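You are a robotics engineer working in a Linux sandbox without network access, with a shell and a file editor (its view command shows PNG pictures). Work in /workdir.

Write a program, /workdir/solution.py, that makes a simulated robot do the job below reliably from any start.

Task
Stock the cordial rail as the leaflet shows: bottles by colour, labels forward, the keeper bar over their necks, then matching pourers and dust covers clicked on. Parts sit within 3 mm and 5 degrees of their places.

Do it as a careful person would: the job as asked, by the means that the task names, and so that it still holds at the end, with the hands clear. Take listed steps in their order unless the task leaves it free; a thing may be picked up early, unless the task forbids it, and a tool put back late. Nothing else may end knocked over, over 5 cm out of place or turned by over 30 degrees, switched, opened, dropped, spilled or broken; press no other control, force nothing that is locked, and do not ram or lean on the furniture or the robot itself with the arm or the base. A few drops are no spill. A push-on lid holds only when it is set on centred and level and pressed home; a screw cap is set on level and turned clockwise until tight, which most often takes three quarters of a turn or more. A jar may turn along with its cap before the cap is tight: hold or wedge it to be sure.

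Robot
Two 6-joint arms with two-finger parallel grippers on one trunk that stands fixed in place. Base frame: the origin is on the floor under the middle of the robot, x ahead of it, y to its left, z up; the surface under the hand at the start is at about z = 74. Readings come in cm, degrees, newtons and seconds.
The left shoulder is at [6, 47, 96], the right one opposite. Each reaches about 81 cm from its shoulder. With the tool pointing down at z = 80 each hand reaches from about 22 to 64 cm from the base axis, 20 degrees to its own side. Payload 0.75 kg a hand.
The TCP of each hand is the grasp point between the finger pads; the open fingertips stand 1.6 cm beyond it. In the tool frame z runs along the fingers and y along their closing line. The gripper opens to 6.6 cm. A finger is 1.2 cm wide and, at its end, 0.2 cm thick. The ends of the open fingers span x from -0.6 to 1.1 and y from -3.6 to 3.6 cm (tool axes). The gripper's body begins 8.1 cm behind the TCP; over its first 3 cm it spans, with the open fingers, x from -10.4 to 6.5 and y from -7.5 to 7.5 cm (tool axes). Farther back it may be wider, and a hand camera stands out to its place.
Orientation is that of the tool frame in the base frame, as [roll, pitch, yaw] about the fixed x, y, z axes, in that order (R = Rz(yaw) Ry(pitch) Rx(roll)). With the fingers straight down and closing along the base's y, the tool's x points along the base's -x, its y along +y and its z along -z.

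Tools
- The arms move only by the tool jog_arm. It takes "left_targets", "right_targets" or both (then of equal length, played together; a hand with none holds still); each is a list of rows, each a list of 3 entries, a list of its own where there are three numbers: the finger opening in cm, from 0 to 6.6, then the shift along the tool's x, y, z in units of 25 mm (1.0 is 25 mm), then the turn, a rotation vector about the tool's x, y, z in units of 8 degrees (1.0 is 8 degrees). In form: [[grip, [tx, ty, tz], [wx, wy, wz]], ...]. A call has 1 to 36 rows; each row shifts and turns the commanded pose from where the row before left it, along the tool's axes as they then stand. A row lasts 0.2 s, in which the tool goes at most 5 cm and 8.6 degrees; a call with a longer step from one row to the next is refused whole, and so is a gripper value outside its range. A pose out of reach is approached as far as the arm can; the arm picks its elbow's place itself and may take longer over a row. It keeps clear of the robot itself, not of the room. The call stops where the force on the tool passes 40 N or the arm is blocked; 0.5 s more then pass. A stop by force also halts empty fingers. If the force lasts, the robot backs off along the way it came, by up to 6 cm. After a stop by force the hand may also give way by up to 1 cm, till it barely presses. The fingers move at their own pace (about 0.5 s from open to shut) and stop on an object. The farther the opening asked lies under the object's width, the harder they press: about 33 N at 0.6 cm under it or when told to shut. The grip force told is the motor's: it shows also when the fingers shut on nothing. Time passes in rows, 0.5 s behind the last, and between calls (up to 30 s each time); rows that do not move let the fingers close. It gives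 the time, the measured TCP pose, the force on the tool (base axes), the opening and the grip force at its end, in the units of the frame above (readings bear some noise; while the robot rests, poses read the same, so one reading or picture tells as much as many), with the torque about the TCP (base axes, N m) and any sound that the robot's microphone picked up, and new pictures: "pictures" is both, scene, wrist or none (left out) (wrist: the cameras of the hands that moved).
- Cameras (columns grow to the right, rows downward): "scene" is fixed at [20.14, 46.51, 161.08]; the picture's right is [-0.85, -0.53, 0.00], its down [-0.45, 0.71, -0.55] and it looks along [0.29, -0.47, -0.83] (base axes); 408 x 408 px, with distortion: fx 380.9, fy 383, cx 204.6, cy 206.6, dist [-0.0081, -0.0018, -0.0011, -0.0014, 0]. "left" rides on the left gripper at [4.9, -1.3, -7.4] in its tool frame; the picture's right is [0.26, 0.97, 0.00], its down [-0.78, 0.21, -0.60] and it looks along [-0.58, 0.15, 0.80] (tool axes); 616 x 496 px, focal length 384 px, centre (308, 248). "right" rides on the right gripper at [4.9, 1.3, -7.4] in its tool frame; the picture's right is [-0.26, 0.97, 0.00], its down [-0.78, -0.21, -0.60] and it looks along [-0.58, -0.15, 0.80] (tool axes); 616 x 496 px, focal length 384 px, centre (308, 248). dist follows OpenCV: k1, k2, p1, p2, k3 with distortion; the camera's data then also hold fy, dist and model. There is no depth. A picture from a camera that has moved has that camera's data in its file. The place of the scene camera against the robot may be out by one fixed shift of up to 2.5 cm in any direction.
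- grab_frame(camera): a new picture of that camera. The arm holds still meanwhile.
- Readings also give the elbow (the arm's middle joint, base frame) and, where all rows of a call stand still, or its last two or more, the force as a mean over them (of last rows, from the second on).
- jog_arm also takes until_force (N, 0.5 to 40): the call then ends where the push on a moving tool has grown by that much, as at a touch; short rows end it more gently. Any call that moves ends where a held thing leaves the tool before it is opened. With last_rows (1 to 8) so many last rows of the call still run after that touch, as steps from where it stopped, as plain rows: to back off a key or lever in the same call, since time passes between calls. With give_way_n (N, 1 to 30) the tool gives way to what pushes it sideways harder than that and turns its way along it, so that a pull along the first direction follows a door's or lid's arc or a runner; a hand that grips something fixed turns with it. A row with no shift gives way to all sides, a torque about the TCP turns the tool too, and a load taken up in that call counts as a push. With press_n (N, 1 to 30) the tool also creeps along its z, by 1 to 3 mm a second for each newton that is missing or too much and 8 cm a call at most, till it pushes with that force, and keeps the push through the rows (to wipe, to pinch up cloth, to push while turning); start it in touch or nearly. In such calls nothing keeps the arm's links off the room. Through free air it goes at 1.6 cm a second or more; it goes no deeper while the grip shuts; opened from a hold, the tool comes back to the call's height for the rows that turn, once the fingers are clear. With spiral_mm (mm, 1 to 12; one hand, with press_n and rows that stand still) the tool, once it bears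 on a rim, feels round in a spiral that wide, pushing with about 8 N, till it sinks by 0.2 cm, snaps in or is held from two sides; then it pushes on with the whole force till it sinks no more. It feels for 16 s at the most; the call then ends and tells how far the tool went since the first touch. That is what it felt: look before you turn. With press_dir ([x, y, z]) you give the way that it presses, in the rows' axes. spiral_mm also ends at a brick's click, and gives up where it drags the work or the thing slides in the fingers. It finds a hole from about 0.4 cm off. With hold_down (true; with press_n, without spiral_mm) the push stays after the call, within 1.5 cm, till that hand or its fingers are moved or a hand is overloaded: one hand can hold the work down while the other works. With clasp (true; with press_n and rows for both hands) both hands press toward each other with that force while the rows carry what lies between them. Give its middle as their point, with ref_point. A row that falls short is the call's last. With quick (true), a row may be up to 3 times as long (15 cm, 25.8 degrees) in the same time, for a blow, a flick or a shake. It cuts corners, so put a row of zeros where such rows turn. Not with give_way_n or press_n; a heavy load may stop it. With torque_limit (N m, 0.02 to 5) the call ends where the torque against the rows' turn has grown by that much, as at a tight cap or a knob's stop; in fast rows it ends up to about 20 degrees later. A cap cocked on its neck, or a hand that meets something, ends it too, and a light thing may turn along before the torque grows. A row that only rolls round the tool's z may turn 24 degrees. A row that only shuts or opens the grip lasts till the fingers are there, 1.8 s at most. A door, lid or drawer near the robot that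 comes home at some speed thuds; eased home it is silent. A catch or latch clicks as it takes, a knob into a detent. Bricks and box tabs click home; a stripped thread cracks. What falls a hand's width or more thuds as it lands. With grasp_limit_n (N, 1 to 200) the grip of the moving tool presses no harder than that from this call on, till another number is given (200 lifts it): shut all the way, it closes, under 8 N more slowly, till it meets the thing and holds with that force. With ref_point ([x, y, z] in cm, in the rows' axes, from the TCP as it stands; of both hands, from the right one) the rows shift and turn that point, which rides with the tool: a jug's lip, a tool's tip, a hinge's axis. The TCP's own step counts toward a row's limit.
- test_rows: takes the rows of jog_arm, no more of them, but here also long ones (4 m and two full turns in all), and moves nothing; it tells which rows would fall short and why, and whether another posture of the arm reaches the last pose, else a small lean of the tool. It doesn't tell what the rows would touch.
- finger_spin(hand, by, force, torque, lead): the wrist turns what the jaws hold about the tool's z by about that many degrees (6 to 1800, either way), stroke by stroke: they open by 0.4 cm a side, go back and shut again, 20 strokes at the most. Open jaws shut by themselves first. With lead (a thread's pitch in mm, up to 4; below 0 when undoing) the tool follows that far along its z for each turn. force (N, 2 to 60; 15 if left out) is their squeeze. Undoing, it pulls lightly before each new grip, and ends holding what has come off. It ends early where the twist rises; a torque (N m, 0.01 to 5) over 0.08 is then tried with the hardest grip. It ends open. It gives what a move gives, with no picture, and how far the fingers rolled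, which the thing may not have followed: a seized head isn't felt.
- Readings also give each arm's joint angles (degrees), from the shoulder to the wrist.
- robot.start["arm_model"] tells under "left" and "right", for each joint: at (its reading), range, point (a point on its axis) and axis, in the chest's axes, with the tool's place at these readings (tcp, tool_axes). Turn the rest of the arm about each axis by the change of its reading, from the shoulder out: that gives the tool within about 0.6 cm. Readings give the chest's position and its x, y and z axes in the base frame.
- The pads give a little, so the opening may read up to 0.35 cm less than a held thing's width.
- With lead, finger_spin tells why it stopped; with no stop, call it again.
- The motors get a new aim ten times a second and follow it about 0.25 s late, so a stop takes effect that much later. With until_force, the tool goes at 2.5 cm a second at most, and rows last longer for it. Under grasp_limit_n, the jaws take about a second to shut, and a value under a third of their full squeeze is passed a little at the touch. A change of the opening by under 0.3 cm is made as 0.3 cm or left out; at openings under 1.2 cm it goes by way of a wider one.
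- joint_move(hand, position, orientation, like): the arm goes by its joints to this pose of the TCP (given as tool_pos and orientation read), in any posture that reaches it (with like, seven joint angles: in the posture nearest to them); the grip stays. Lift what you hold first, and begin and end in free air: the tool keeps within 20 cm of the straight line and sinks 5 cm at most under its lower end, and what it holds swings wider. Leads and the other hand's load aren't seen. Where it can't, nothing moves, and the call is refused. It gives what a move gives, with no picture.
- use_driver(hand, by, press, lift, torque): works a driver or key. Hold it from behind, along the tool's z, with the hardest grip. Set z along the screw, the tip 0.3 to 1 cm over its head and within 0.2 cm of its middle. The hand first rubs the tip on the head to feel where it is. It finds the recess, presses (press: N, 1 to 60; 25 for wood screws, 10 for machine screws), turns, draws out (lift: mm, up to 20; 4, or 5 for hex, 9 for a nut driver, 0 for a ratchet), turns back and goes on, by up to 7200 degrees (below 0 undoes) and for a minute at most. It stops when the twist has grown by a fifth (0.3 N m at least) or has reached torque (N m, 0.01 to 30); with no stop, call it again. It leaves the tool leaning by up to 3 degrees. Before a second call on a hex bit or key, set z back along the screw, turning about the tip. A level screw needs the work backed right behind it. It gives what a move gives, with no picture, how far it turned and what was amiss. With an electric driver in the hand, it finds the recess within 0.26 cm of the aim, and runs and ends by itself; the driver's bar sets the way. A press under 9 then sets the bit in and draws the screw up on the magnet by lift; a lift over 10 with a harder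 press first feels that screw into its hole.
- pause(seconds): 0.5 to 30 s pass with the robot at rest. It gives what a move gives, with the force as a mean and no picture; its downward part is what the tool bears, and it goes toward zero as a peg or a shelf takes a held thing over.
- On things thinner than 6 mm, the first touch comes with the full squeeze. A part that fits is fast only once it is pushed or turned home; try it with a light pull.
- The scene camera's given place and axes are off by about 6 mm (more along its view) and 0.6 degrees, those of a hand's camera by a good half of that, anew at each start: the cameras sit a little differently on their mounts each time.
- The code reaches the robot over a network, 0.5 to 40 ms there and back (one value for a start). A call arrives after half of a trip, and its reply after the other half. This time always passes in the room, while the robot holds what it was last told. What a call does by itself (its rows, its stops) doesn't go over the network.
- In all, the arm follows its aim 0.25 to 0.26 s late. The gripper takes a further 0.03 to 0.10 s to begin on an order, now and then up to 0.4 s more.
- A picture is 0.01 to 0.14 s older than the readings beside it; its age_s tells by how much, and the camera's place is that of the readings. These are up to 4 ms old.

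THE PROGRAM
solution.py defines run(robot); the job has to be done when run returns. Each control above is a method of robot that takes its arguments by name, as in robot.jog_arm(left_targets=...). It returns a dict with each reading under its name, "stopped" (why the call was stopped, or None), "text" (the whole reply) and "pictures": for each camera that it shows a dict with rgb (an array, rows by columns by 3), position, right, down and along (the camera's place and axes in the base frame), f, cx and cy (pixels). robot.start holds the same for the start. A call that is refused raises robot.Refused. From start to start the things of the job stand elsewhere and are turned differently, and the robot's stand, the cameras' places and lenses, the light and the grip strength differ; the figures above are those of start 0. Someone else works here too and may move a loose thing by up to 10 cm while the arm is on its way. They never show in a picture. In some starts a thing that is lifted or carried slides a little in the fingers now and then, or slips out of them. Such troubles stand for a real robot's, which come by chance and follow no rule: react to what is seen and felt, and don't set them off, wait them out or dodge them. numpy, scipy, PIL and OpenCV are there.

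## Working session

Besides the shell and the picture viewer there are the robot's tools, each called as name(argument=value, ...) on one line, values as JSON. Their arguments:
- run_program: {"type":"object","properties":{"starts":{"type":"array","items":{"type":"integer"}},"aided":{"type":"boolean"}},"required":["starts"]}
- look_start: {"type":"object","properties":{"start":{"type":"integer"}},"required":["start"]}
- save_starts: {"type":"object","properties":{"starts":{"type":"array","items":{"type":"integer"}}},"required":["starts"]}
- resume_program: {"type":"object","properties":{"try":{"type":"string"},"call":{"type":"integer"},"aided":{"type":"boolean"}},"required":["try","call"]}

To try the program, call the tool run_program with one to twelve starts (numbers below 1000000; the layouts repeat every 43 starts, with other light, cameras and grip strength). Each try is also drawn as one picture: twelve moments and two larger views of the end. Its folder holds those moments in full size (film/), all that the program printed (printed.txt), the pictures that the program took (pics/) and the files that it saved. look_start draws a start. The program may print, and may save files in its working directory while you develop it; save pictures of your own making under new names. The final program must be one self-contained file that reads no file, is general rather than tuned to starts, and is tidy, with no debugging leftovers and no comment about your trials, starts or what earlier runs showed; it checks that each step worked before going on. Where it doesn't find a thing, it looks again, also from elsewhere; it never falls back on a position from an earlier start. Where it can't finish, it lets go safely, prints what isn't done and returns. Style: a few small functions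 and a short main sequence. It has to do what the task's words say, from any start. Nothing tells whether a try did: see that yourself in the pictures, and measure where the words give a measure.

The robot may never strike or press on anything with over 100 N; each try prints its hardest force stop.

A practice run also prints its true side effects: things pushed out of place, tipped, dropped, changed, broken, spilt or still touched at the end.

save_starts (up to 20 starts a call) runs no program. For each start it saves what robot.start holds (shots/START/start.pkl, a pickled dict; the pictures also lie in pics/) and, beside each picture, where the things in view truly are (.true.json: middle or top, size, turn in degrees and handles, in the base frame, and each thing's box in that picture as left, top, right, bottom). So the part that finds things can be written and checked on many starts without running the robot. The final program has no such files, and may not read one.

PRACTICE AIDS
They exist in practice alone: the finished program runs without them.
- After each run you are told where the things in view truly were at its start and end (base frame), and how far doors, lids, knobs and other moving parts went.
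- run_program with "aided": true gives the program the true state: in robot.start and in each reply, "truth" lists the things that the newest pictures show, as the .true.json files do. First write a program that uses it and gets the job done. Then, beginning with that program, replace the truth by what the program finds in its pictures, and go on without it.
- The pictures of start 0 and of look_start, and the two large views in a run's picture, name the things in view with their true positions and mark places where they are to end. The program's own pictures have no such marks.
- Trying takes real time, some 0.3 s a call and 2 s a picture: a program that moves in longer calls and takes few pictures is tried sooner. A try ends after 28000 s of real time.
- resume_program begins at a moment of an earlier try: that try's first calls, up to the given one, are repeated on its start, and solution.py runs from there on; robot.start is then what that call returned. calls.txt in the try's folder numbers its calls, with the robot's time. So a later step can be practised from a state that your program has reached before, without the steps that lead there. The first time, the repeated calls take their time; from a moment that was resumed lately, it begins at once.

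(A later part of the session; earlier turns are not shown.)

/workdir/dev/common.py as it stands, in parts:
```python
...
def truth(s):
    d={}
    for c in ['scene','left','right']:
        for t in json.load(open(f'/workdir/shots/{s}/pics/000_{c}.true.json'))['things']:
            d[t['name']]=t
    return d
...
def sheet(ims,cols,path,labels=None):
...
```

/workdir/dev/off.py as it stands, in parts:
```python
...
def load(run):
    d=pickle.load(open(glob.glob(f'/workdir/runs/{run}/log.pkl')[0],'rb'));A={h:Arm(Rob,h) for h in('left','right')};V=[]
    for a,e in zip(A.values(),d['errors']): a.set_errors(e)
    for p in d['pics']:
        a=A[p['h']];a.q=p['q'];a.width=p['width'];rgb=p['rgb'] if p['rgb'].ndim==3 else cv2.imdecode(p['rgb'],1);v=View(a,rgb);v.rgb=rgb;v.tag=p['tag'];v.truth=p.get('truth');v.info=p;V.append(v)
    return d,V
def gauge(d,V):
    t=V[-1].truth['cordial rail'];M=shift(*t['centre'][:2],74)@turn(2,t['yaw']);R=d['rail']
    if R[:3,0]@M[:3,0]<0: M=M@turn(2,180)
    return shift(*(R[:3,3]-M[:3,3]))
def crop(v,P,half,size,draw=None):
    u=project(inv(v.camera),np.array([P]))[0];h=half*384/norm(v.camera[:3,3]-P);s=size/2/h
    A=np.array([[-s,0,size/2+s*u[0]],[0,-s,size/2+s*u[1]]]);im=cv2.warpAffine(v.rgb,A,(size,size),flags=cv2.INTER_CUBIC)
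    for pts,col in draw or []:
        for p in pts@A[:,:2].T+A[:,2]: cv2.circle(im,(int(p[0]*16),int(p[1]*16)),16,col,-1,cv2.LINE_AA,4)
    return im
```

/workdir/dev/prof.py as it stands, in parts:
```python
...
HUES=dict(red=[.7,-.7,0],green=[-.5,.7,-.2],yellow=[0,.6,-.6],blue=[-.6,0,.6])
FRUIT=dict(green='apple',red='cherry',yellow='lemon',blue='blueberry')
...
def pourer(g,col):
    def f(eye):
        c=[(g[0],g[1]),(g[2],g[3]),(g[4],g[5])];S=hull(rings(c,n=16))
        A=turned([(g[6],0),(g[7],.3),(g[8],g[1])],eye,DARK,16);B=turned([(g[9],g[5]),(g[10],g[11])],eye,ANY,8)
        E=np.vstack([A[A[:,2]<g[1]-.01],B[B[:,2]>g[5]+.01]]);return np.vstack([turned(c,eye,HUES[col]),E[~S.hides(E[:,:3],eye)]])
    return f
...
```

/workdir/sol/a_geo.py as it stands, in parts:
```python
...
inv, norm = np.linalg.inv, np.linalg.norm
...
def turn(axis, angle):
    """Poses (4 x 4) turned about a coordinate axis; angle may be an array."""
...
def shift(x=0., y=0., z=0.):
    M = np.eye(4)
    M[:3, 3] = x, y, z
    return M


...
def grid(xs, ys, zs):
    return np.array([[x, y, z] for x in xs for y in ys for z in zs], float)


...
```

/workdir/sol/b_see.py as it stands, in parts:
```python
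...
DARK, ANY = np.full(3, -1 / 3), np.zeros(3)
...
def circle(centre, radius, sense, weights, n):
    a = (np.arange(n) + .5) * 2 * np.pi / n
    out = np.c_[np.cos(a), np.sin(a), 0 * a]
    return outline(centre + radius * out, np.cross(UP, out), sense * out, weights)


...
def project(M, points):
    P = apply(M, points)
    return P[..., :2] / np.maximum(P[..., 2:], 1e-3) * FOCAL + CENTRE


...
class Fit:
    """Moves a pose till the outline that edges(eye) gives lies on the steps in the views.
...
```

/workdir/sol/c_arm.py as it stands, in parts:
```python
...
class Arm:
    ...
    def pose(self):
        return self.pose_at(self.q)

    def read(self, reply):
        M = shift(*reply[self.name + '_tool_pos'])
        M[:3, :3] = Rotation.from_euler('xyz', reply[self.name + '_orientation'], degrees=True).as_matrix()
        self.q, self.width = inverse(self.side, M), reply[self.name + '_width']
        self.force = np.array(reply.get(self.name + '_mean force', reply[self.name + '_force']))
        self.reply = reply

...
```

```bash
cd /workdir; cat sol/c_arm.py
```

```text
# --------------------------------------------------------------------- arms

GIVE = np.array([1.5, .15, .2, 5., .75, 5.])
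ERROR_SPREAD = np.r_[1.2, .6, .7, 3, 1.5, 3.5, [.2] * 3, [.4] * 3, [.2] * 3, [.25] * 3]


class Arm:
    """One arm. Poses are true ones: the readings corrected by self.errors, which are the
    joints' offsets, a twist of the arm's base and a twist of its camera."""

    def __init__(self, robot, name):
        self.robot, self.name, self.side = robot, name, 1 if name == 'right' else -1
        s = self.side
        along, right = np.array([-.577, -.153 * s, .802]), np.array([-.256 * s, .967, 0])
        self.drawn_mount = shift(4.857, 1.288 * s, -7.375)
        self.drawn_mount[:3, :3] = Rotation.from_matrix(np.c_[right, np.cross(along, right), along]).as_matrix()
        self.set_errors(np.zeros(18))
        self.opening, self.play, self.load = 6.6, np.zeros(6), None
        self.read(robot.start)
        self.aim = forward(s, self.q)

    def set_errors(self, errors):
        self.errors = errors
        self.base = shift(*shoulder(self.side)) @ twist(errors[6:12]) @ shift(*-shoulder(self.side))
        self.mount = twist(errors[12:]) @ self.drawn_mount

    def pose_at(self, q):
        return self.base @ forward(self.side, q + self.errors[:6])

    def joints_for(self, M):
        return inverse(self.side, inv(self.base) @ M) - self.errors[:6]

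    @property
    def pose(self):
        return self.pose_at(self.q)

    def read(self, reply):
        M = shift(*reply[self.name + '_tool_pos'])
        M[:3, :3] = Rotation.from_euler('xyz', reply[self.name + '_orientation'], degrees=True).as_matrix()
        self.q, self.width = inverse(self.side, M), reply[self.name + '_width']
        self.force = np.array(reply.get(self.name + '_mean force', reply[self.name + '_force']))
        self.reply = reply

    def look(self):
        return View(self, self.robot.grab_frame(camera=self.name)['pictures'][self.name]['rgb'])

    def lag(self, q, play):
        """How far the joints' aims must lie beyond q, for gravity and for friction in the directions play."""
        r = norm((links(self.side, q)[1][:3, 3] - shoulder(self.side))[:2])
        return np.array([0, -.025 * r, -.48, 0, -.15, 0]) + play * [.2, .012 * r, .22, .08, .12, .22]

    def send(self, aims, **options):
        """Runs the rows that lead through these joint aims; gives why it stopped early, or None."""
        rows = []
        for M in forward(self.side, np.array(aims)):
            v = untwist(inv(self.aim) @ M)
            n = int(max(norm(v[:3]) / 8.4, norm(v[3:]) / 4.8)) + 1
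            for pose in [blend(self.aim, M, (i + 1) / n) for i in range(n)]:
                v, self.aim = untwist(inv(self.aim) @ pose), pose
                rows.append([float(self.opening), list(v[3:] / 2.5), list(v[:3] / 8)])
        for i in range(0, len(rows), 36):
            self.read(self.robot.jog_arm(**{self.name + '_targets': rows[i:i + 36]}, **options))
            stop = self.reply['stopped'] or next((key for key in self.reply if 'out of reach' in key), None)
            if stop:
                self.aim = forward(self.side, self.q)
                return stop

    def follow(self, path, rest=1, **options):
        """Goes through the joint angles of path, a row for each, making up for sag and friction."""
        aims, before, play = [], self.q, self.play
        for a, b in zip([self.q] + list(path), path):
            play = np.where(abs(b - a) > .01, np.sign(b - a), play)
            aims.append(b + self.lag(b, play))
        stop = self.send(aims + aims[-1:] * rest, **options)
        if stop:
            raise Failed(f'the {self.name} arm stopped: {stop}')
        self.play = play
        self.aim = forward(self.side, self.q + self.lag(self.q, play))

    def settle(self, M, point=(0, 0, 0), tolerance=.07, tries=8):
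        """Creeps the last millimetres, till a point that rides on the tool is where it would be at the pose M."""
        point = np.r_[point, 1]
        for _ in range(tries):
            pose = self.pose
            askew = norm(untwist(inv(pose) @ M)[:3]) > .9
            error = ((M - pose) @ point)[:3]
            if not askew and norm(error * [1, 1, .6]) < tolerance:
                return
            self.follow([self.joints_for(M if askew else shift(*error) @ pose)])

    def points(self):
        """Points all over the hand and what it holds, in the tool's frame."""
        points = hand_points(max(self.opening, self.width))
        return points if self.load is None else np.vstack([points, apply(self.load.grasp, self.load.points)])

    def solids(self):
        elbow, wrist, _ = links(self.side, self.q + self.errors[:6])
        forearm = post(5, -FORE, 0).at(self.base @ wrist)
        return [solid.at(self.pose) for solid in hand_solids(self.width)] + [forearm]

    def reaches(self, q):
        return ((q > LOW) & (q < HIGH)).all(-1)

    def room(self, q, solids):
        """The clearance of the hand and its load at each set of joint angles."""
        return clearance(apply(self.pose_at(q), self.points()), solids)

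    def paced(self, corners, pace=1.):
        """Joint angles, one for each row, along straight pieces in joint space, with a soft start and end."""
        fine = np.vstack([corners[:1]] + [np.linspace(a, b, 21)[1:] for a, b in zip(corners, corners[1:])])
        M = forward(self.side, fine)
        steps = untwist(inv(M[:-1]) @ M[1:])
        cost = np.max([norm(steps[:, :3], axis=1) / 7.5, norm(steps[:, 3:], axis=1) / 4,
                       abs(np.diff(fine, axis=0)).max(1) / 10], 0) / pace
        along = np.r_[0, np.cumsum(cost)]
        n = int(along[-1] + 2.5)
        speed = np.minimum(np.minimum(np.arange(n) + .7, n - np.arange(n) - .3), 2)
        marks = along[-1] * np.cumsum(speed) / speed.sum()
        return np.array([np.interp(marks, along, column) for column in fine.T]).T

    def travel(self, q, solids, margin=2.):
        """Goes to joint angles by the shortest way found that keeps clear of the solids."""
        margin = min(margin, self.room(np.array([self.q, q]), solids).min() - .2)
        for attempt in range(300):
            stray = min(attempt, 60) / 60 * np.array([20, 15, 20, 40, 30, 40])
            lift = np.array([0, -min(attempt * 2, 20), 0, 0, 0, 0])
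            via = np.linspace(self.q, q, 6)[[1, 4]] + lift + stray * rng.normal(size=(2, 6)) * (attempt > 10)
            path = self.paced(np.vstack([self.q, np.clip(via, LOW, HIGH) if attempt else via, q]))
            if (self.room(np.vstack([path, (path[1:] + path[:-1]) / 2]), solids) >= margin).all():
                return self.follow(path)
        raise Failed(f'no free way for the {self.name} arm')

    def slide(self, M, step=1., **options):
        """Goes straight to a pose, by about step in each row."""
        start = self.pose
        v = untwist(inv(start) @ M)
        n = int(max(norm(v[3:]) / step, norm(v[:3]) / step / 3)) + 1
        path = self.joints_for(np.array([blend(start, M, (i + 1) / n) for i in range(n)]))
        if np.isnan(path).any():
            raise Failed(f'out of the {self.name} arm\'s reach')
        self.follow(path, **options)

    def grip(self, opening):
        self.opening = opening
        self.send([inverse(self.side, self.aim)] * 3)


# -------------------------------------------------------------- calibration

class Survey:
    """Learns the arms' errors from sightings of the fingers and of landmarks that stand level."""

    def __init__(self, arms):
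        self.arms, self.sightings, self.places = arms, [], []

    def note(self, view, fit, place=None):
        """place numbers the landmark's pose in self.places; None stands for the hand's own fingers."""
        spread = inv(fit.information + np.eye(6) * 1e-2) + np.diag([.05] * 3 + [.02] * 3) ** 2
        self.sightings.append((view.arm, view.q, inv(fit.pose) @ view.camera, np.linalg.cholesky(inv(spread)).T, place))

    def place_at(self, place, v):
        return self.places[place] @ shift(v[0], v[1]) @ turn(2, v[2])

    def misses(self, x):
        """The weighted miss of each sighting if the errors and the shifts of the places are x."""
        out = np.zeros((len(self.sightings), 6))
        places = [self.place_at(i, v) for i, v in enumerate(x[36:].reshape(-1, 3))]
        for arm, errors in zip(self.arms, x[:36].reshape(2, 18)):
            arm.set_errors(errors)
            mine = [i for i, s in enumerate(self.sightings) if s[0] is arm]
            if mine:
                _, q, seen, weight, place = zip(*[self.sightings[i] for i in mine])
                tools = arm.pose_at(np.array(q))
                marks = np.array([tool if p is None else places[p] for tool, p in zip(tools, place)])
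                out[mine] = (weight @ untwist(seen @ inv(tools @ arm.mount) @ marks)[..., None])[..., 0]
        return out

    def solve(self):
        """Updates the arms' errors and the places; gives the squared miss of each sighting."""
        x = np.r_[self.arms[0].errors, self.arms[1].errors, np.zeros(3 * len(self.places))]
        prior = np.r_[ERROR_SPREAD, ERROR_SPREAD, np.full(3 * len(self.places), 100.)] ** -2
        for i in range(4):
            r, J = jacobian(lambda x: self.misses(x).ravel(), x)
            w = np.repeat(1 / (1 + (r.reshape(-1, 6) ** 2).sum(1) / 25), 6) if i else np.ones(len(r))
            x = x - np.linalg.solve(J.T @ (J * w[:, None]) + np.diag(prior), J.T @ (w * r) + prior * x)
        misses = self.misses(x)
        self.places = [self.place_at(i, v) for i, v in enumerate(x[36:].reshape(-1, 3))]
        return (misses ** 2).sum(1)


def look_poses(arm, target, distances, slant=45., n=3000):
    """Random joint angles at which the hand's camera has a point in the open part of its picture."""
    heading, tilt, roll = rng.uniform(-180, 180, n), slant * np.sqrt(rng.random(n)), rng.uniform(-180, 180, n)
    back = np.tile(np.eye(4), (n, 1, 1))
    back[:, 2, 3] = -rng.uniform(*distances, n)
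    cameras = shift(*target) @ turn(2, heading) @ turn(1, 180 - tilt) @ turn(2, roll) @ back @ turn(0, -14)
    q = arm.joints_for(cameras @ inv(arm.mount))
    return q[arm.reaches(q)]


def varied(candidates, known, n):
    """n of the joint angles that differ most from the known ones and each other, in an order that is short to go."""
    scale, chosen = np.array([10, 10, 15, 50, 25, 80]), []
    for _ in range(n):
        gaps = norm((candidates[:, None] - np.array(known + chosen)) / scale, axis=2).min(1)
        chosen.append(candidates[gaps.argmax()])
    order = [known[-1]]
    while chosen:
        order.append(chosen.pop(int(np.argmin([abs(q - order[-1]).max() for q in chosen]))))
    return order[1:]


def widest_view(arm, candidates, points):
    """The joint angles from which the hand's camera sees most of the points, and which of them it sees."""
    fingers, eye, seen = hand_solids(arm.width)[:2], arm.mount[:3, 3], []
    for tool in arm.pose_at(candidates):
        local = apply(inv(tool), points)
        inside = (abs(project(inv(arm.mount), local) - CENTRE) < SIZE / 2 - 10).all(1)
        seen.append(inside & ~fingers[0].hides(local, eye) & ~fingers[1].hides(local, eye))
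    best = np.argmax(np.sum(seen, 1))
    return candidates[best], seen[best]
```

```bash
cd /workdir/dev; cat mk.sh wrap.py mock.py t_cal.py off.py prof.py common.py
```

```text
#!/bin/bash
cd /workdir; cat sol/[a-y]_*.py "$@" dev/wrap.py > solution.py; python3 -m py_compile solution.py

def run(robot):
    import sys,traceback
    out=sys.stdout;sys.stdout=open('out.txt','w',buffering=1)
    try: main(robot)
    except Exception as e:
        traceback.print_exc(file=sys.stdout);print('ERR',repr(e)[:200],file=out)
        if 'dump' in globals(): dump()
    sys.stdout=out
import sys,numpy as np,runpy,os
sys.path.insert(0,'/workdir/dev')
from common import truth,start
from scipy.spatial.transform import Rotation as Rot
class Mock:
    class Refused(Exception): pass
    def __init__(s,n,G):
        s.G=G;s.n=n;st=start(n);s.M={};s.w={'left':6.6,'right':6.6};s.truth=list(truth(n).values());s.calls=0;s.rows=0;s.pics=0
        for h in s.w:
            M=np.eye(4);M[:3,:3]=Rot.from_euler('xyz',st[h+'_orientation'],degrees=True).as_matrix();M[:3,3]=st[h+'_tool_pos'];s.M[h]=M
        s.meas=dict(s.M);s.start=s.reply();s.start['pictures']=st['pictures'];s.start['truth']=s.truth
    def reply(s):
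        r={'stopped':None,'text':'','time':s.rows*.2}
        for h,M in s.meas.items(): r.update({h+'_tool_pos':list(M[:3,3]),h+'_orientation':list(Rot.from_matrix(M[:3,:3]).as_euler('xyz',degrees=True)),h+'_width':s.w[h],h+'_force':[0,0,0],h+'_finger_force':0})
        return r
    def jog_arm(s,**k):
        G=s.G;s.calls+=1
        for h in s.w:
            side=1 if h=='right' else -1
            for g,t,w in k.get(h+'_targets',[]):
                assert np.linalg.norm(t)<=2 and np.linalg.norm(w)<=8.6/8 and 0<=g<=6.6
                s.M[h]=s.M[h]@G['twist'](np.r_[np.array(w)*8,np.array(t)*2.5]);s.w[h]=g;s.rows+=1
                c=G['inverse'](side,s.M[h]);q=G['inverse'](side,s.meas[h]);assert not np.isnan(c).any(),'aim out of reach'
                r=np.linalg.norm((G['links'](side,c)[1][:3,3]-G['shoulder'](side))[:2]);c=c-[0,-.025*r,-.48,0,-.15,0];d=np.array([.2,.012*r,.22,.08,.12,.22])
                s.meas[h]=G['forward'](side,np.clip(q,c-d,c+d))
        return s.reply()
    def grab_frame(s,camera):
        s.pics+=1;return {'pictures':{camera:s.start['pictures'][camera]},'truth':s.truth}
if __name__=='__main__':
    os.chdir('/workdir/tmp');G=runpy.run_path('/workdir/solution.py')
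    for n in sys.argv[1:]: G['main'](Mock(int(n),G))
import pickle,time
np.set_printoptions(precision=2,suppress=True,linewidth=200)
TRUTH={};PICS=[]
def snap(arm,tag):
    r=arm.robot.grab_frame(camera=arm.name);v=View(arm,r['pictures'][arm.name]['rgb'])
    for t in r.get('truth',[]): TRUTH[t['name']]=t
    PICS.append(dict(h=arm.name,q=arm.q,width=arm.width,rgb=r['pictures'][arm.name]['rgb'],tag=tag,truth=dict(TRUTH)));return v
CEIL=[box([20,120],[-70,70],[70,91]),box([76,120],[-120,70],[70,105])]
def main(robot):
    L=Arm(robot,'left');R=Arm(robot,'right');S=Survey([L,R]);t0=time.time()
    for t in robot.start.get('truth',[]): TRUTH[t['name']]=t
    park={A:A.joints_for(tool_pose([36,-42*A.side,106],0,10)) for A in(L,R)}
    R.travel(park[R],CEIL+L.solids());C=look_poses(L,[49,8,77],(38,46));C=C[L.room(C,CEIL+R.solids())>3];q,seen=widest_view(L,C,grid(range(32,70,4),range(-14,32,4),[77]));print(len(C),q,seen.mean());L.travel(q,CEIL+R.solids())
    v=snap(L,'rail');sc,M=spot_rail(v)[0];print('spot',sc,M[:3,3]);S.places.append(M)
    for A,O,n in((L,R,12),(R,L,9)):
        if A is L: todo=[None]
        else: todo=[]
        C=look_poses(A,S.places[-1][:3,3]+[0,0,3],(24,38),45 if A is L else 58,12000);C=C[A.room(C,CEIL+O.solids())>3];print(len(C))
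        todo+=varied(C,[A.q],n)
        for i,q in enumerate(todo):
            if q is not None: A.travel(q,CEIL+O.solids());v=snap(A,'rail')
            if i<2:
                f=Fit([v],finger_edges(v.width),v.tool,[.3]*3+[.3]*3,40) if 0 else None
            k=sum(s[0] is A and s[4] is not None for s in S.sightings);big=k<5
            guesses=[S.places[-1]]
            if big: 
                G=spot_rail(v)[0][1]
                guesses.append(G if G[:3,0]@S.places[-1][:3,0]>0 else G@turn(2,180))
            fits=[Fit([v],rail_edges,G,[3,3,3,1.5,1.5,1.5] if big else [1,1,1,.5,.5,.5],22 if big else 11) for G in guesses];f=max(fits,key=lambda f:f.count)
            d=untwist(inv(S.places[-1])@f.pose)
            if f.count>60 and f.share>.5: S.note(v,f,0);m=S.solve()
            print(A.name,i,[(g.count,round(g.share,2)) for g in fits],d,round(m[-1],1))
        A.travel(park[A],CEIL+O.solids())
    print(m.round());print(L.errors);print(R.errors);print(S.places[-1][:3,3],untwist(S.places[-1])[2],time.time()-t0)
    for A,O,names in((L,R,[k for k in TRUTH if 'cordial bottle' in k]),(R,L,[k for k in TRUTH if k.split()[0] in SOCKETS]+['keeper bar']*2)):
        for k in names:
            c=np.array(TRUTH[k]['centre']);C=look_poses(A,c+[0,0,3*(A is L)],(15,20) if k!='keeper bar' else (20,26),50);obs=([box([20,120],[-70,70],[70,88.8])] if A is L else [box([20,120],[-70,70],[70,81.5]),box([-15,15],[-4,4],[0,14.2]).at(S.places[-1])])+CEIL[1:]+O.solids()
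            C=C[A.room(C,obs)>1.5]
            if not len(C): print('none',k);continue
            for q in varied(C[:20],[A.q],2): A.travel(q,obs);snap(A,k)
        A.travel(park[A],obs)
    pickle.dump(dict(pics=PICS,errors=[L.errors,R.errors],rail=S.places[-1]),open('log.pkl','wb'))
import glob,pickle,sys,os
sys.path.insert(0,'/workdir/dev')
for f in sorted(glob.glob('/workdir/sol/[a-y]_*.py')): exec(compile(open(f).read(),f,'exec'))
from common import sheet,truth,start
np.set_printoptions(precision=2,suppress=True,linewidth=200)
class Rob: start=start(0)
def load(run):
    d=pickle.load(open(glob.glob(f'/workdir/runs/{run}/log.pkl')[0],'rb'));A={h:Arm(Rob,h) for h in('left','right')};V=[]
    for a,e in zip(A.values(),d['errors']): a.set_errors(e)
    for p in d['pics']:
        a=A[p['h']];a.q=p['q'];a.width=p['width'];rgb=p['rgb'] if p['rgb'].ndim==3 else cv2.imdecode(p['rgb'],1);v=View(a,rgb);v.rgb=rgb;v.tag=p['tag'];v.truth=p.get('truth');v.info=p;V.append(v)
    return d,V
def gauge(d,V):
    t=V[-1].truth['cordial rail'];M=shift(*t['centre'][:2],74)@turn(2,t['yaw']);R=d['rail']
    if R[:3,0]@M[:3,0]<0: M=M@turn(2,180)
    return shift(*(R[:3,3]-M[:3,3]))
def crop(v,P,half,size,draw=None):
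    u=project(inv(v.camera),np.array([P]))[0];h=half*384/norm(v.camera[:3,3]-P);s=size/2/h
    A=np.array([[-s,0,size/2+s*u[0]],[0,-s,size/2+s*u[1]]]);im=cv2.warpAffine(v.rgb,A,(size,size),flags=cv2.INTER_CUBIC)
    for pts,col in draw or []:
        for p in pts@A[:,:2].T+A[:,2]: cv2.circle(im,(int(p[0]*16),int(p[1]*16)),16,col,-1,cv2.LINE_AA,4)
    return im
exec(open('off.py').read())
HUES=dict(red=[.7,-.7,0],green=[-.5,.7,-.2],yellow=[0,.6,-.6],blue=[-.6,0,.6])
FRUIT=dict(green='apple',red='cherry',yellow='lemon',blue='blueberry')
def cover(g,col): return lambda eye: turned([(g[0],0),(g[1],g[2]),(g[3],g[4])],eye,HUES[col])
def pourer(g,col):
    def f(eye):
        c=[(g[0],g[1]),(g[2],g[3]),(g[4],g[5])];S=hull(rings(c,n=16))
        A=turned([(g[6],0),(g[7],.3),(g[8],g[1])],eye,DARK,16);B=turned([(g[9],g[5]),(g[10],g[11])],eye,ANY,8)
        E=np.vstack([A[A[:,2]<g[1]-.01],B[B[:,2]>g[5]+.01]]);return np.vstack([turned(c,eye,HUES[col]),E[~S.hides(E[:,:3],eye)]])
    return f
def bottle(g,col):
    def f(eye):
        return np.vstack([turned([(g[0],g[1]),(g[0],g[2])],eye,HUES[col],60,.3),turned([(g[3],g[4]),(g[5],g[6])],eye,DARK),circle([0,0,g[8]],g[7],-1,DARK,30)])
    return f
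def tpose(t,G,h):
    return shift(*(np.array(t['centre'])+G[:3,3]))@turn(2,t['yaw'])@turn(TAX,TSG*t['tilt'])@shift(z=-h/2)
D=[load(r) for r in('017_start1','017_start7')]
if __name__=='__main__':
  for kind,model,g,h in(('dust cover',cover,[.8,.62,3.6,.42,4.2],4.2),('pourer',pourer,[1.4,1.7,1.34,2.8,1.2,2.9,.5,.68,.7,.38,.27,6.3],6.3),('cordial bottle',bottle,[2.2,.5,9.6,1.1,13.7,1.,14,.8,14],14)):
    items=[];g=np.array(g)
    for d,V in D:
        G=gauge(d,V)
        for col in HUES:
            name=(FRUIT[col] if 'bott' in kind else col)+' '+kind;vs=[v for v in V if v.tag==name];t=vs[0].truth[name];best=None
            for yaw in range(0,360,10) if t['tilt'] else [0]:
                M=shift(*(np.array(t['centre'])+G[:3,3]))@turn(2,t['yaw']+yaw)@turn(1,t['tilt'])@shift(z=-h/2)
                if yaw%90: continue
                f=Fit(vs,model(g,col),M,[3,3,1,.2,.2,.2] if t['tilt'] else [.1,.1,1,.2,.2,.02],11)
                if best is None or f.share>best[0].share: best=f,yaw,M
            f,yaw,M=best;items.append([vs,col,f.pose,t['tilt']]);print(name,t['tilt'],yaw,round(f.share,2),f.count,untwist(inv(M)@f.pose),round(f.bias,2))
    def cost(g,up=False):
        c=0
        for it in items:
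            vs,col,M,tilt=it;f=Fit(vs,model(g,col),M,[3,3,1,.2,.2,.2] if tilt else [.1,.1,1,.2,.2,.003],3)
            J,miss,ok=(np.concatenate(a) for a in zip(*[f.linearise(*x) for x in f.found]));c+=np.mean(np.where(ok,1-np.exp(-miss**2/.8),1))+f.bias**2*.1
        return c/len(items)
    c=cost(g)
    for st in(.1,.05,.02):
        for j in list(range(len(g)))*2:
            for sg in(1,-1):
                while 1:
                    n=g.copy();n[j]+=sg*st;k=cost(n)
                    if k<c-1e-3: g,c=n,k
                    else: break
        print(kind,round(c,3),g)
import json,pickle,numpy as np,cv2
def truth(s):
    d={}
    for c in ['scene','left','right']:
        for t in json.load(open(f'/workdir/shots/{s}/pics/000_{c}.true.json'))['things']:
            d[t['name']]=t
    return d
def start(s): return pickle.load(open(f'/workdir/shots/{s}/start.pkl','rb'))
def sheet(ims,cols,path,labels=None):
    h=max(i.shape[0] for i in ims); w=max(i.shape[1] for i in ims)
    rows=(len(ims)+cols-1)//cols
    S=np.zeros((rows*h,cols*w,3),np.uint8)
    for k,i in enumerate(ims):
        i=np.ascontiguousarray(i)
        if labels: cv2.putText(i,str(labels[k]),(3,16),0,0.6,(255,0,255),2)
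        S[k//cols*h:k//cols*h+i.shape[0],k%cols*w:k%cols*w+i.shape[1]]=i
    cv2.imwrite(path,S[:,:,::-1])
import glob
def runpics(run,pat='*'):
    fs=sorted(glob.glob(f'/workdir/runs/{run}*/pics/{pat}.png'))
    return fs
def rd(f,flip=True):
    i=cv2.imread(f)[:,:,::-1]
    return i[::-1,::-1].copy() if flip and 'scene' not in f else i.copy()
```

View /workdir/start0/pics/000_scene.png

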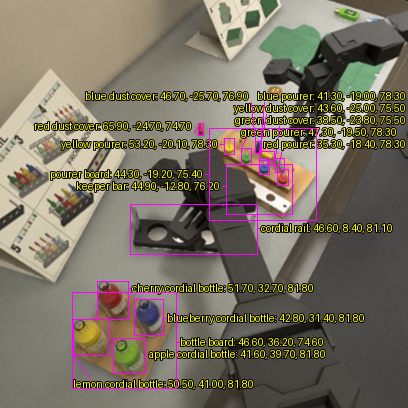

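```bash
cd /workdir/dev; cat > /tmp/v1.py <<'E'
exec(open('off.py').read())
d,V=load('017_start1')
print([ (i,v.tag) for i,v in enumerate(V)])
ims=[v.rgb[::-1,::-1].copy() for v in V]
sheet([ims[i] for i in (0,3,22,24,30,32)],3,'/workdir/tmp/a.png',[V[i].tag for i in (0,3,22,24,30,32)])
E
python3 /tmp/v1.py
```

```text
[(0, 'rail'), (1, 'rail'), (2, 'rail'), (3, 'rail'), (4, 'rail'), (5, 'rail'), (6, 'rail'), (7, 'rail'), (8, 'rail'), (9, 'rail'), (10, 'rail'), (11, 'rail'), (12, 'rail'), (13, 'rail'), (14, 'rail'), (15, 'rail'), (16, 'rail'), (17, 'rail'), (18, 'rail'), (19, 'rail'), (20, 'rail'), (21, 'rail'), (22, 'apple cordial bottle'), (23, 'apple cordial bottle'), (24, 'cherry cordial bottle'), (25, 'cherry cordial bottle'), (26, 'lemon cordial bottle'), (27, 'lemon cordial bottle'), (28, 'blueberry cordial bottle'), (29, 'blueberry cordial bottle'), (30, 'green pourer'), (31, 'green pourer'), (32, 'green dust cover'), (33, 'green dust cover'), (34, 'red pourer'), (35, 'red pourer'), (36, 'red dust cover'), (37, 'red dust cover'), (38, 'yellow pourer'), (39, 'yellow pourer'), (40, 'yellow dust cover'), (41, 'yellow dust cover'), (42, 'blue pourer'), (43, 'blue pourer'), (44, 'blue dust cover'), (45, 'blue dust cover'), (46, 'keeper bar'), (47, 'keeper bar'), (48, 'keeper bar'), (49, 'keeper bar')]
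```

View /workdir/tmp/a.png

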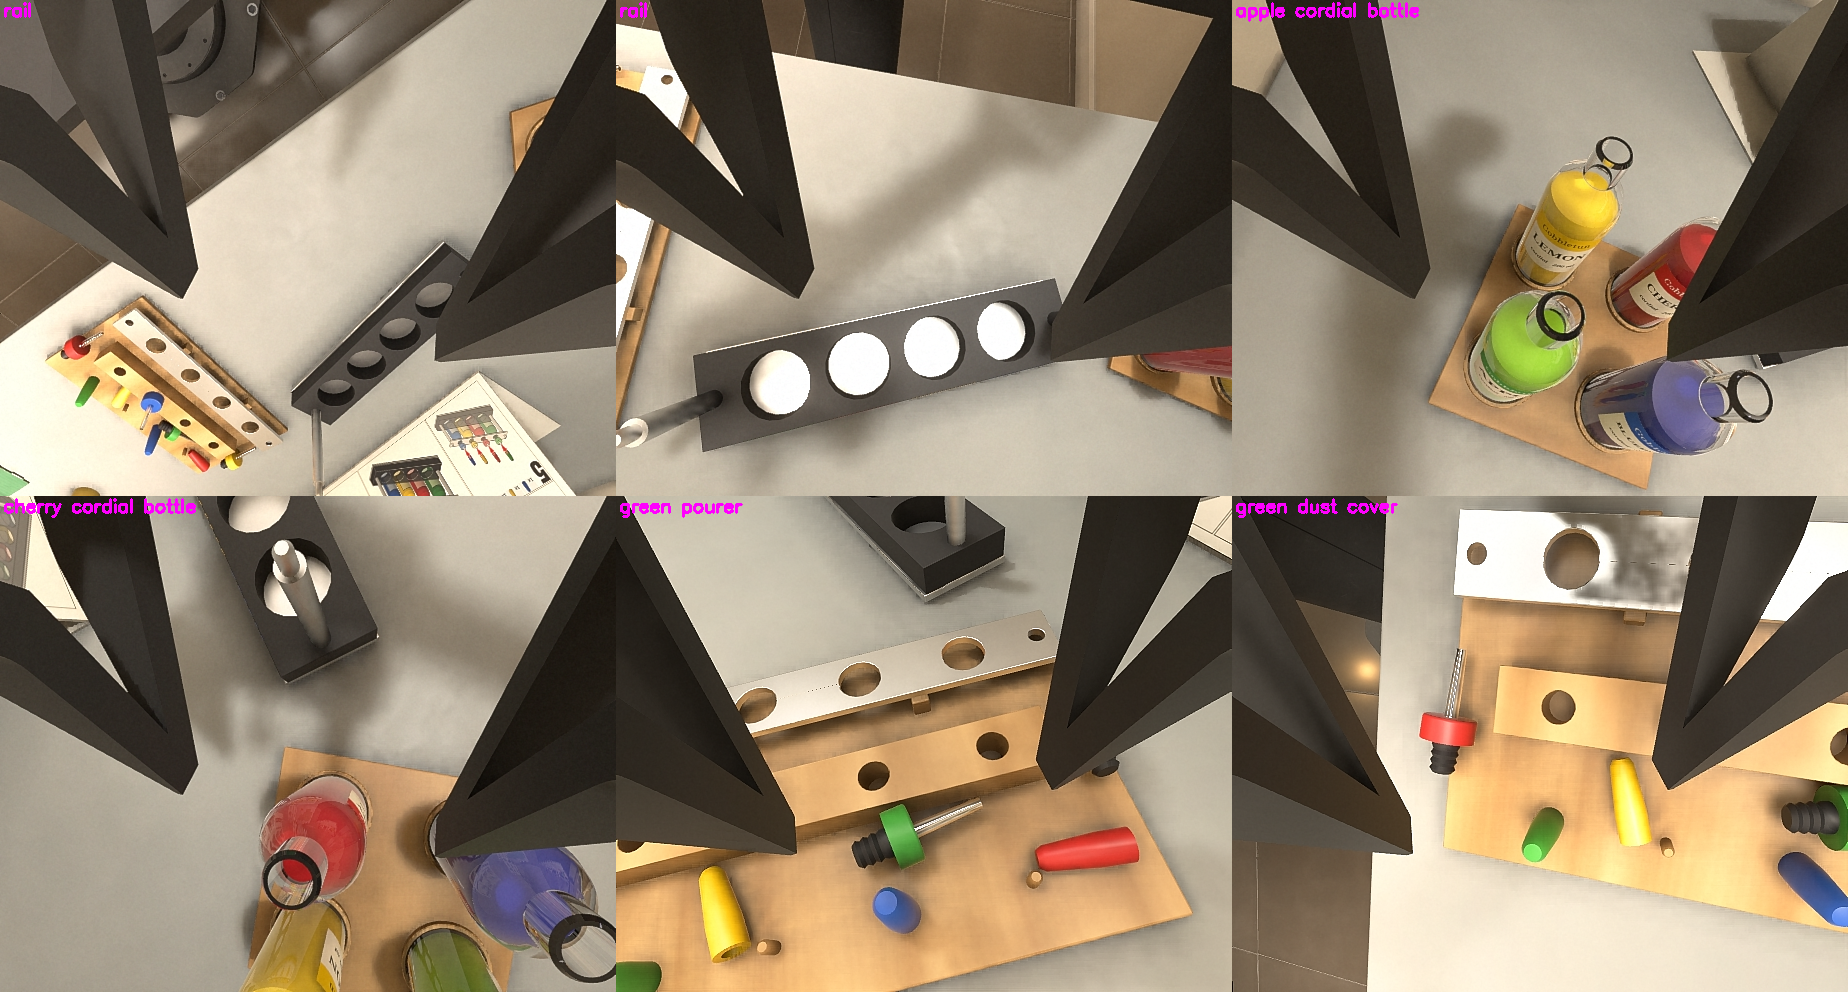

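```bash
cd /workdir/dev; cat > /tmp/v2.py <<'E'
exec(open('off.py').read())
ims=[];lab=[]
for r in('017_start1','017_start7'):
    d,V=load(r);G=gauge(d,V)
    for v in V:
        if 'pourer' in v.tag:
            t=v.truth[v.tag];c=np.array(t['centre'])+G[:3,3]
            ims.append(crop(v,c,4,400));lab.append(f"{t['yaw']:.0f} {t['tilt']:.0f} {t['size']}")
sheet(ims,4,'/workdir/tmp/a.png',lab)
E
python3 /tmp/v2.py
```

```text
(no output)
```

View /workdir/tmp/a.png

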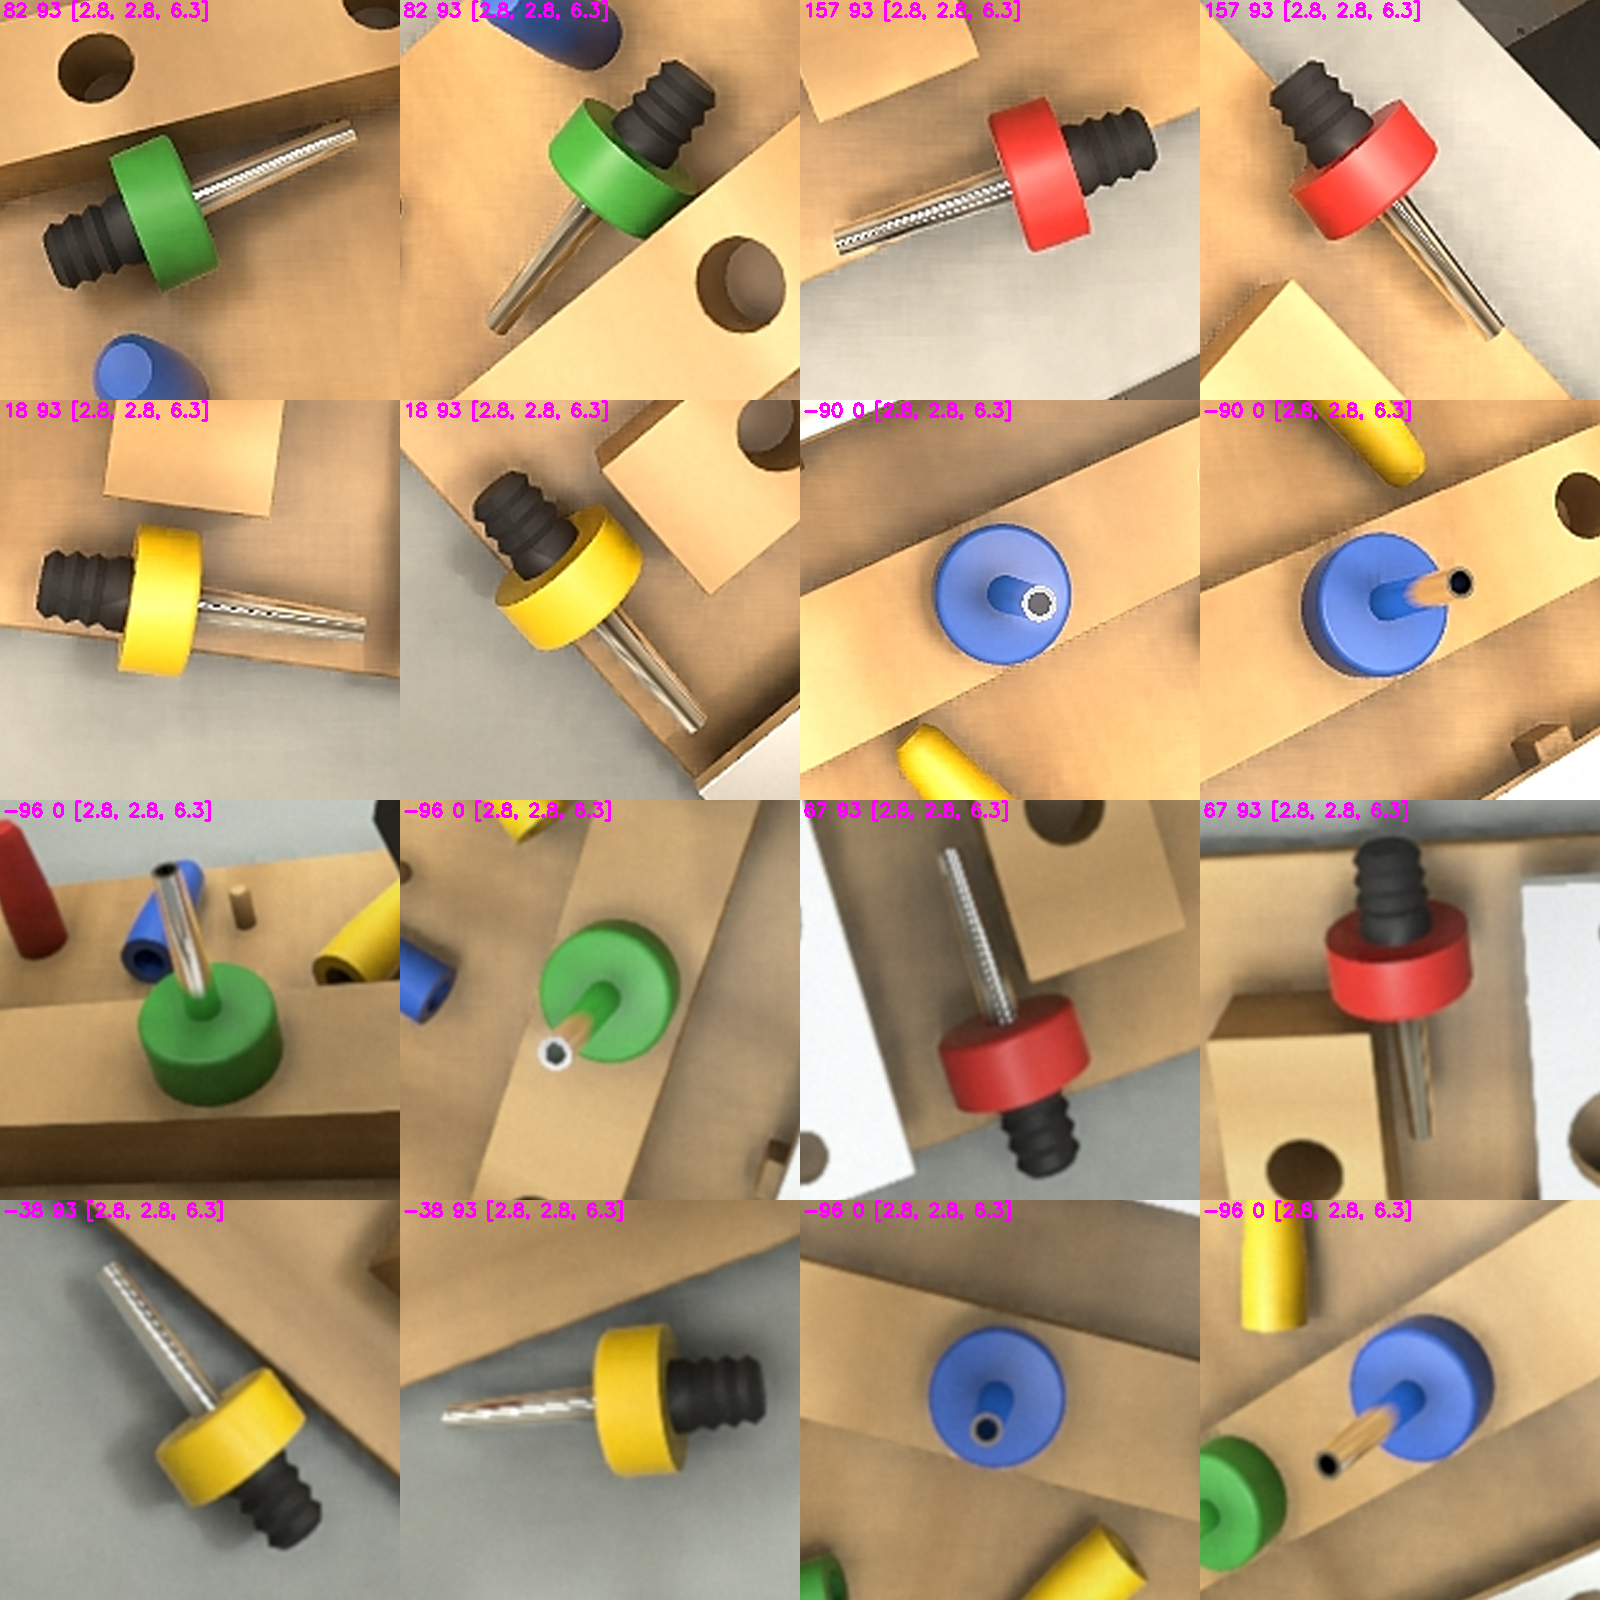

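```bash
cd /workdir/dev; cat > /tmp/v3.py <<'E'
__name__='x'
exec(open('prof.py').read())
g=np.array([1.4,1.7,1.38,2.8,1.25,2.9,.6,.72,.72,.38,.25,6.3]);h=6.3
items=[];ims=[]
for d,V in D:
    G=gauge(d,V)
    for col in HUES:
        name=col+' pourer';vs=[v for v in V if v.tag==name];t=vs[0].truth[name];best=None
        for yaw in range(0,360,15) if t['tilt'] else [0]:
            M=shift(*(np.array(t['centre'])+G[:3,3]))@turn(2,t['yaw']+yaw)@turn(1,t['tilt'])@shift(z=-h/2)
            f=Fit(vs,pourer(g,col),M,[8,8,1,.3,.3,.3] if t['tilt'] else [.1,.1,1,.2,.2,.02],11)
            if best is None or f.count>best[0].count: best=f,yaw,M
        f,yaw,M=best;items.append([vs,col,f.pose,t['tilt']]);ax=f.pose[:3,2]
        print(name,t['tilt'],t['yaw'],yaw,round(f.share,2),f.count,'axis az',np.degrees(np.arctan2(ax[1],ax[0])).round(),'tilt',np.degrees(np.arccos(ax[2])).round(),'c',(f.pose@[0,0,h/2,1])[:3]-t['centre']-G[:3,3],round(f.bias,2))
        for v in vs:
            M=inv(v.camera)@f.pose;E=pourer(g,col)(inv(M)[:3,3]);ims.append(crop(v,(f.pose@[0,0,3,1])[:3],4,400,[(project(M,E[:,:3]),(255,0,255))]))
sheet(ims,4,'/workdir/tmp/a.png')
pickle.dump([(i[1],i[2]) for i in items],open('/tmp/pp.pkl','wb'))
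E
python3 /tmp/v3.py
```

```text
red pourer 93 157.0 285 0.73 202 axis az 86.0 tilt 93.0 c [ 0.11 -0.03 -0.19] -0.05
green pourer 93 82.0 285 0.72 199 axis az 10.0 tilt 92.0 c [0.13 0.03 0.19] -0.23
yellow pourer 93 18.0 75 0.81 224 axis az 89.0 tilt 93.0 c [0.08 0.07 0.17] -0.35
blue pourer 0 -90.0 0 0.7 149 axis az -89.0 tilt 0.0 c [ 0.19 -0.06  0.  ] -0.26
red pourer 93 67.0 300 0.62 167 axis az -3.0 tilt 94.0 c [-0.05  0.1  -0.  ] -0.26
green pourer 0 -96.0 0 0.79 178 axis az 108.0 tilt 0.0 c [-0.    0.01  0.03] -0.25
yellow pourer 93 -38.0 285 0.58 160 axis az -113.0 tilt 92.0 c [-0.04 -0.    0.22] -0.27
blue pourer 0 -96.0 0 0.87 186 axis az 130.0 tilt 0.0 c [-0.08  0.05  0.03] -0.23
```

View /workdir/tmp/a.png

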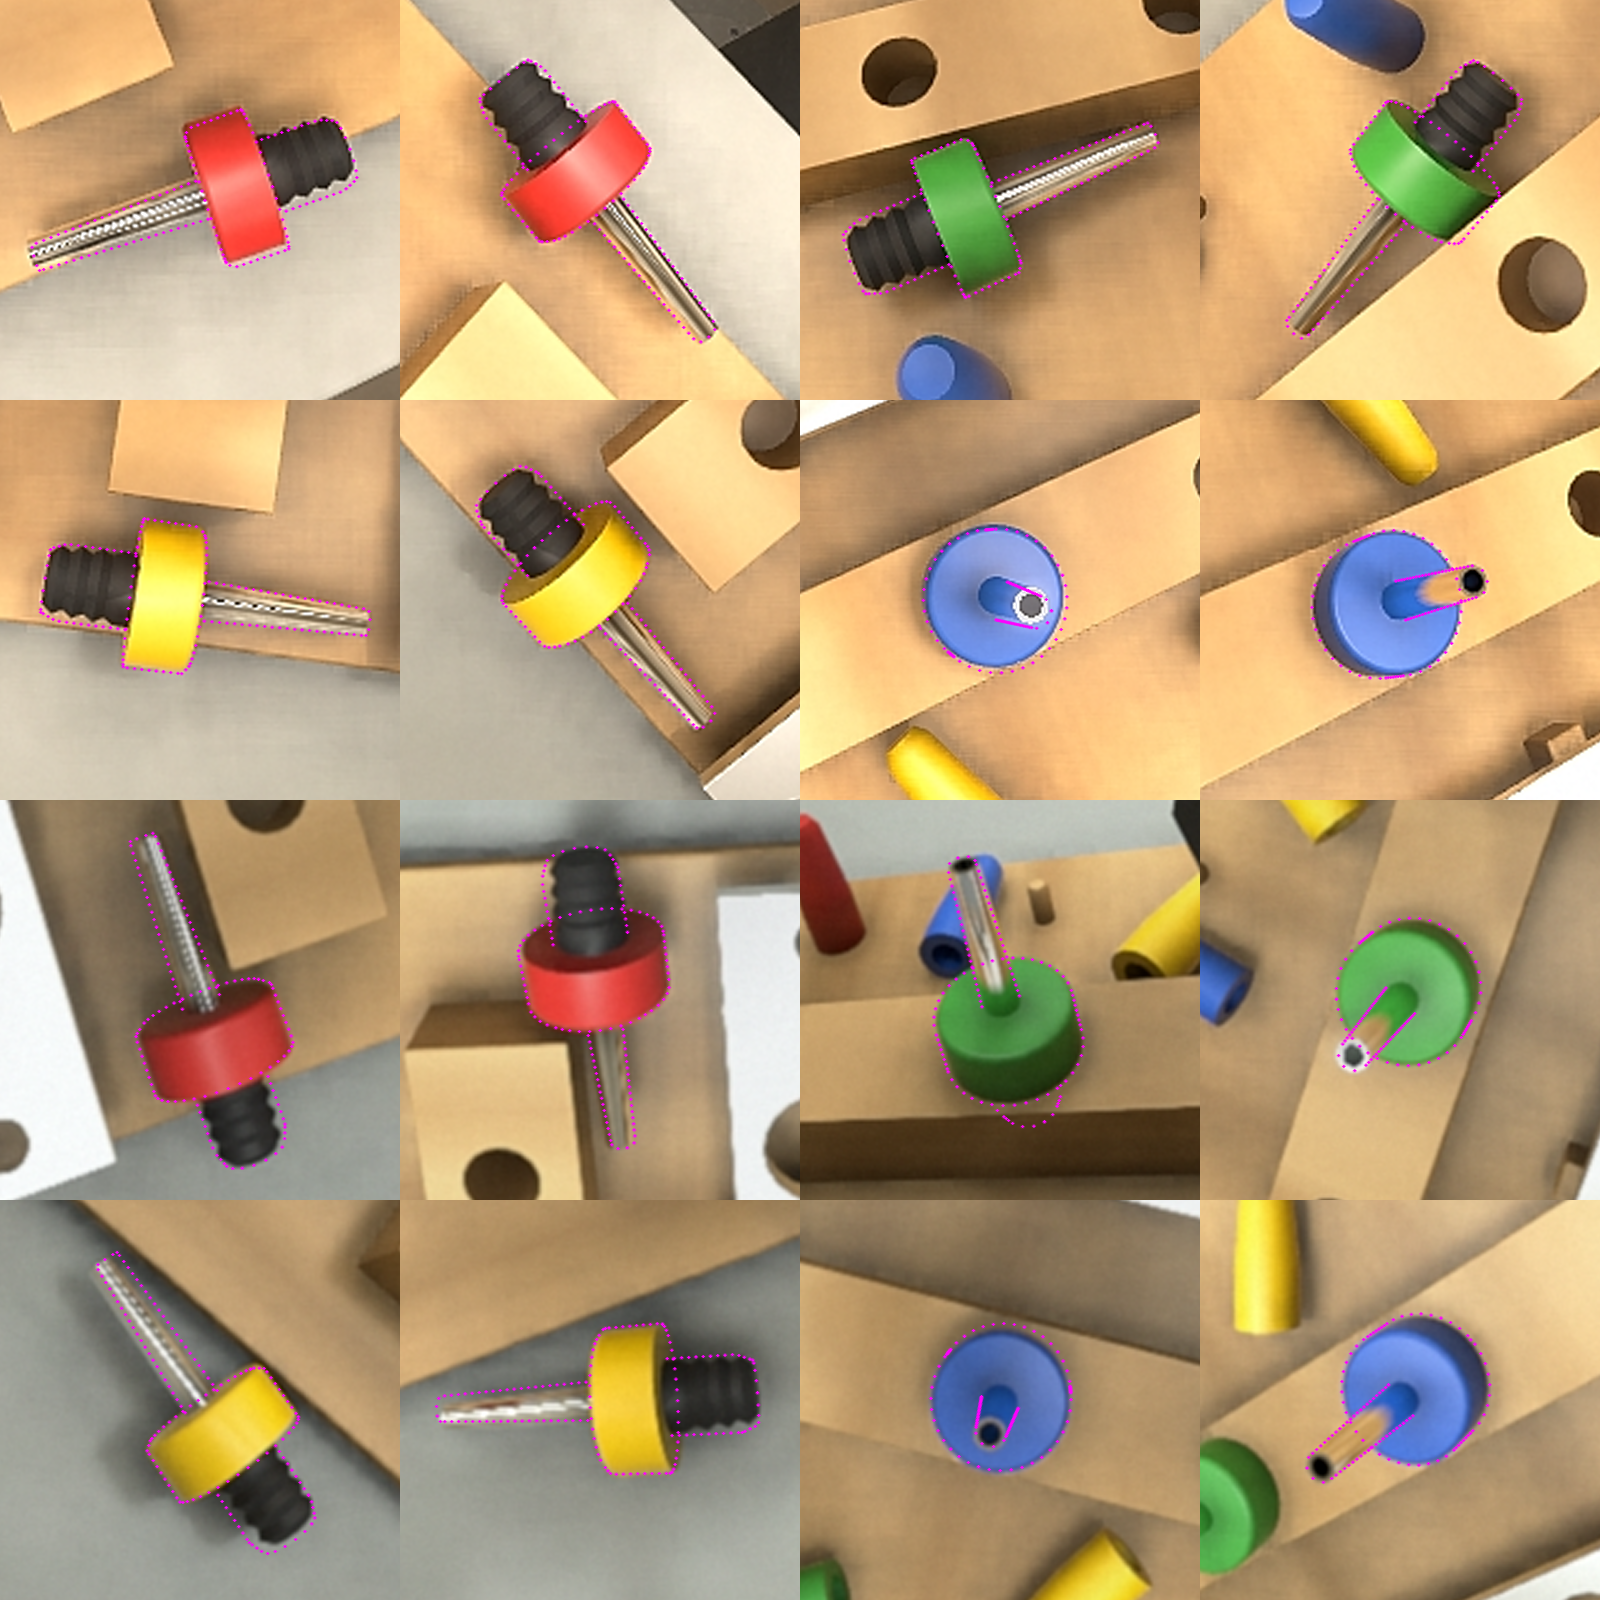

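```bash
cd /workdir/dev; cat > /tmp/v4.py <<'E'
__name__='x'
exec(open('prof.py').read())
ims=[]
for d,V in D:
    G=gauge(d,V)
    for col in HUES:
        name=FRUIT[col]+' cordial bottle';vs=[v for v in V if v.tag==name];t=vs[0].truth[name]
        P=shift(*(np.array(t['centre'])+G[:3,3]))@turn(2,t['yaw'])@shift(z=-7)
        for v in vs[:1+(col in('red','yellow'))]:
            M=inv(v.camera)@P
            dr=[(project(M,circle([0,0,z],r,1,DARK,n)[:,:3]),c) for z,r,n,c in((14,1.1,24,(255,0,255)),(0,2.4,30,(255,0,255)),(9.5,2.4,30,(0,255,255)),(11.5,1.1,24,(0,255,255)))]
            dr.append((project(M,grid([0],[-2.4],np.arange(0,10.))),(0,0,255)))
            ims.append(crop(v,(P@[0,0,9,1])[:3],6,500,dr))
sheet(ims,4,'/workdir/tmp/a.png')
E
python3 /tmp/v4.py
```

```text
(no output)
```

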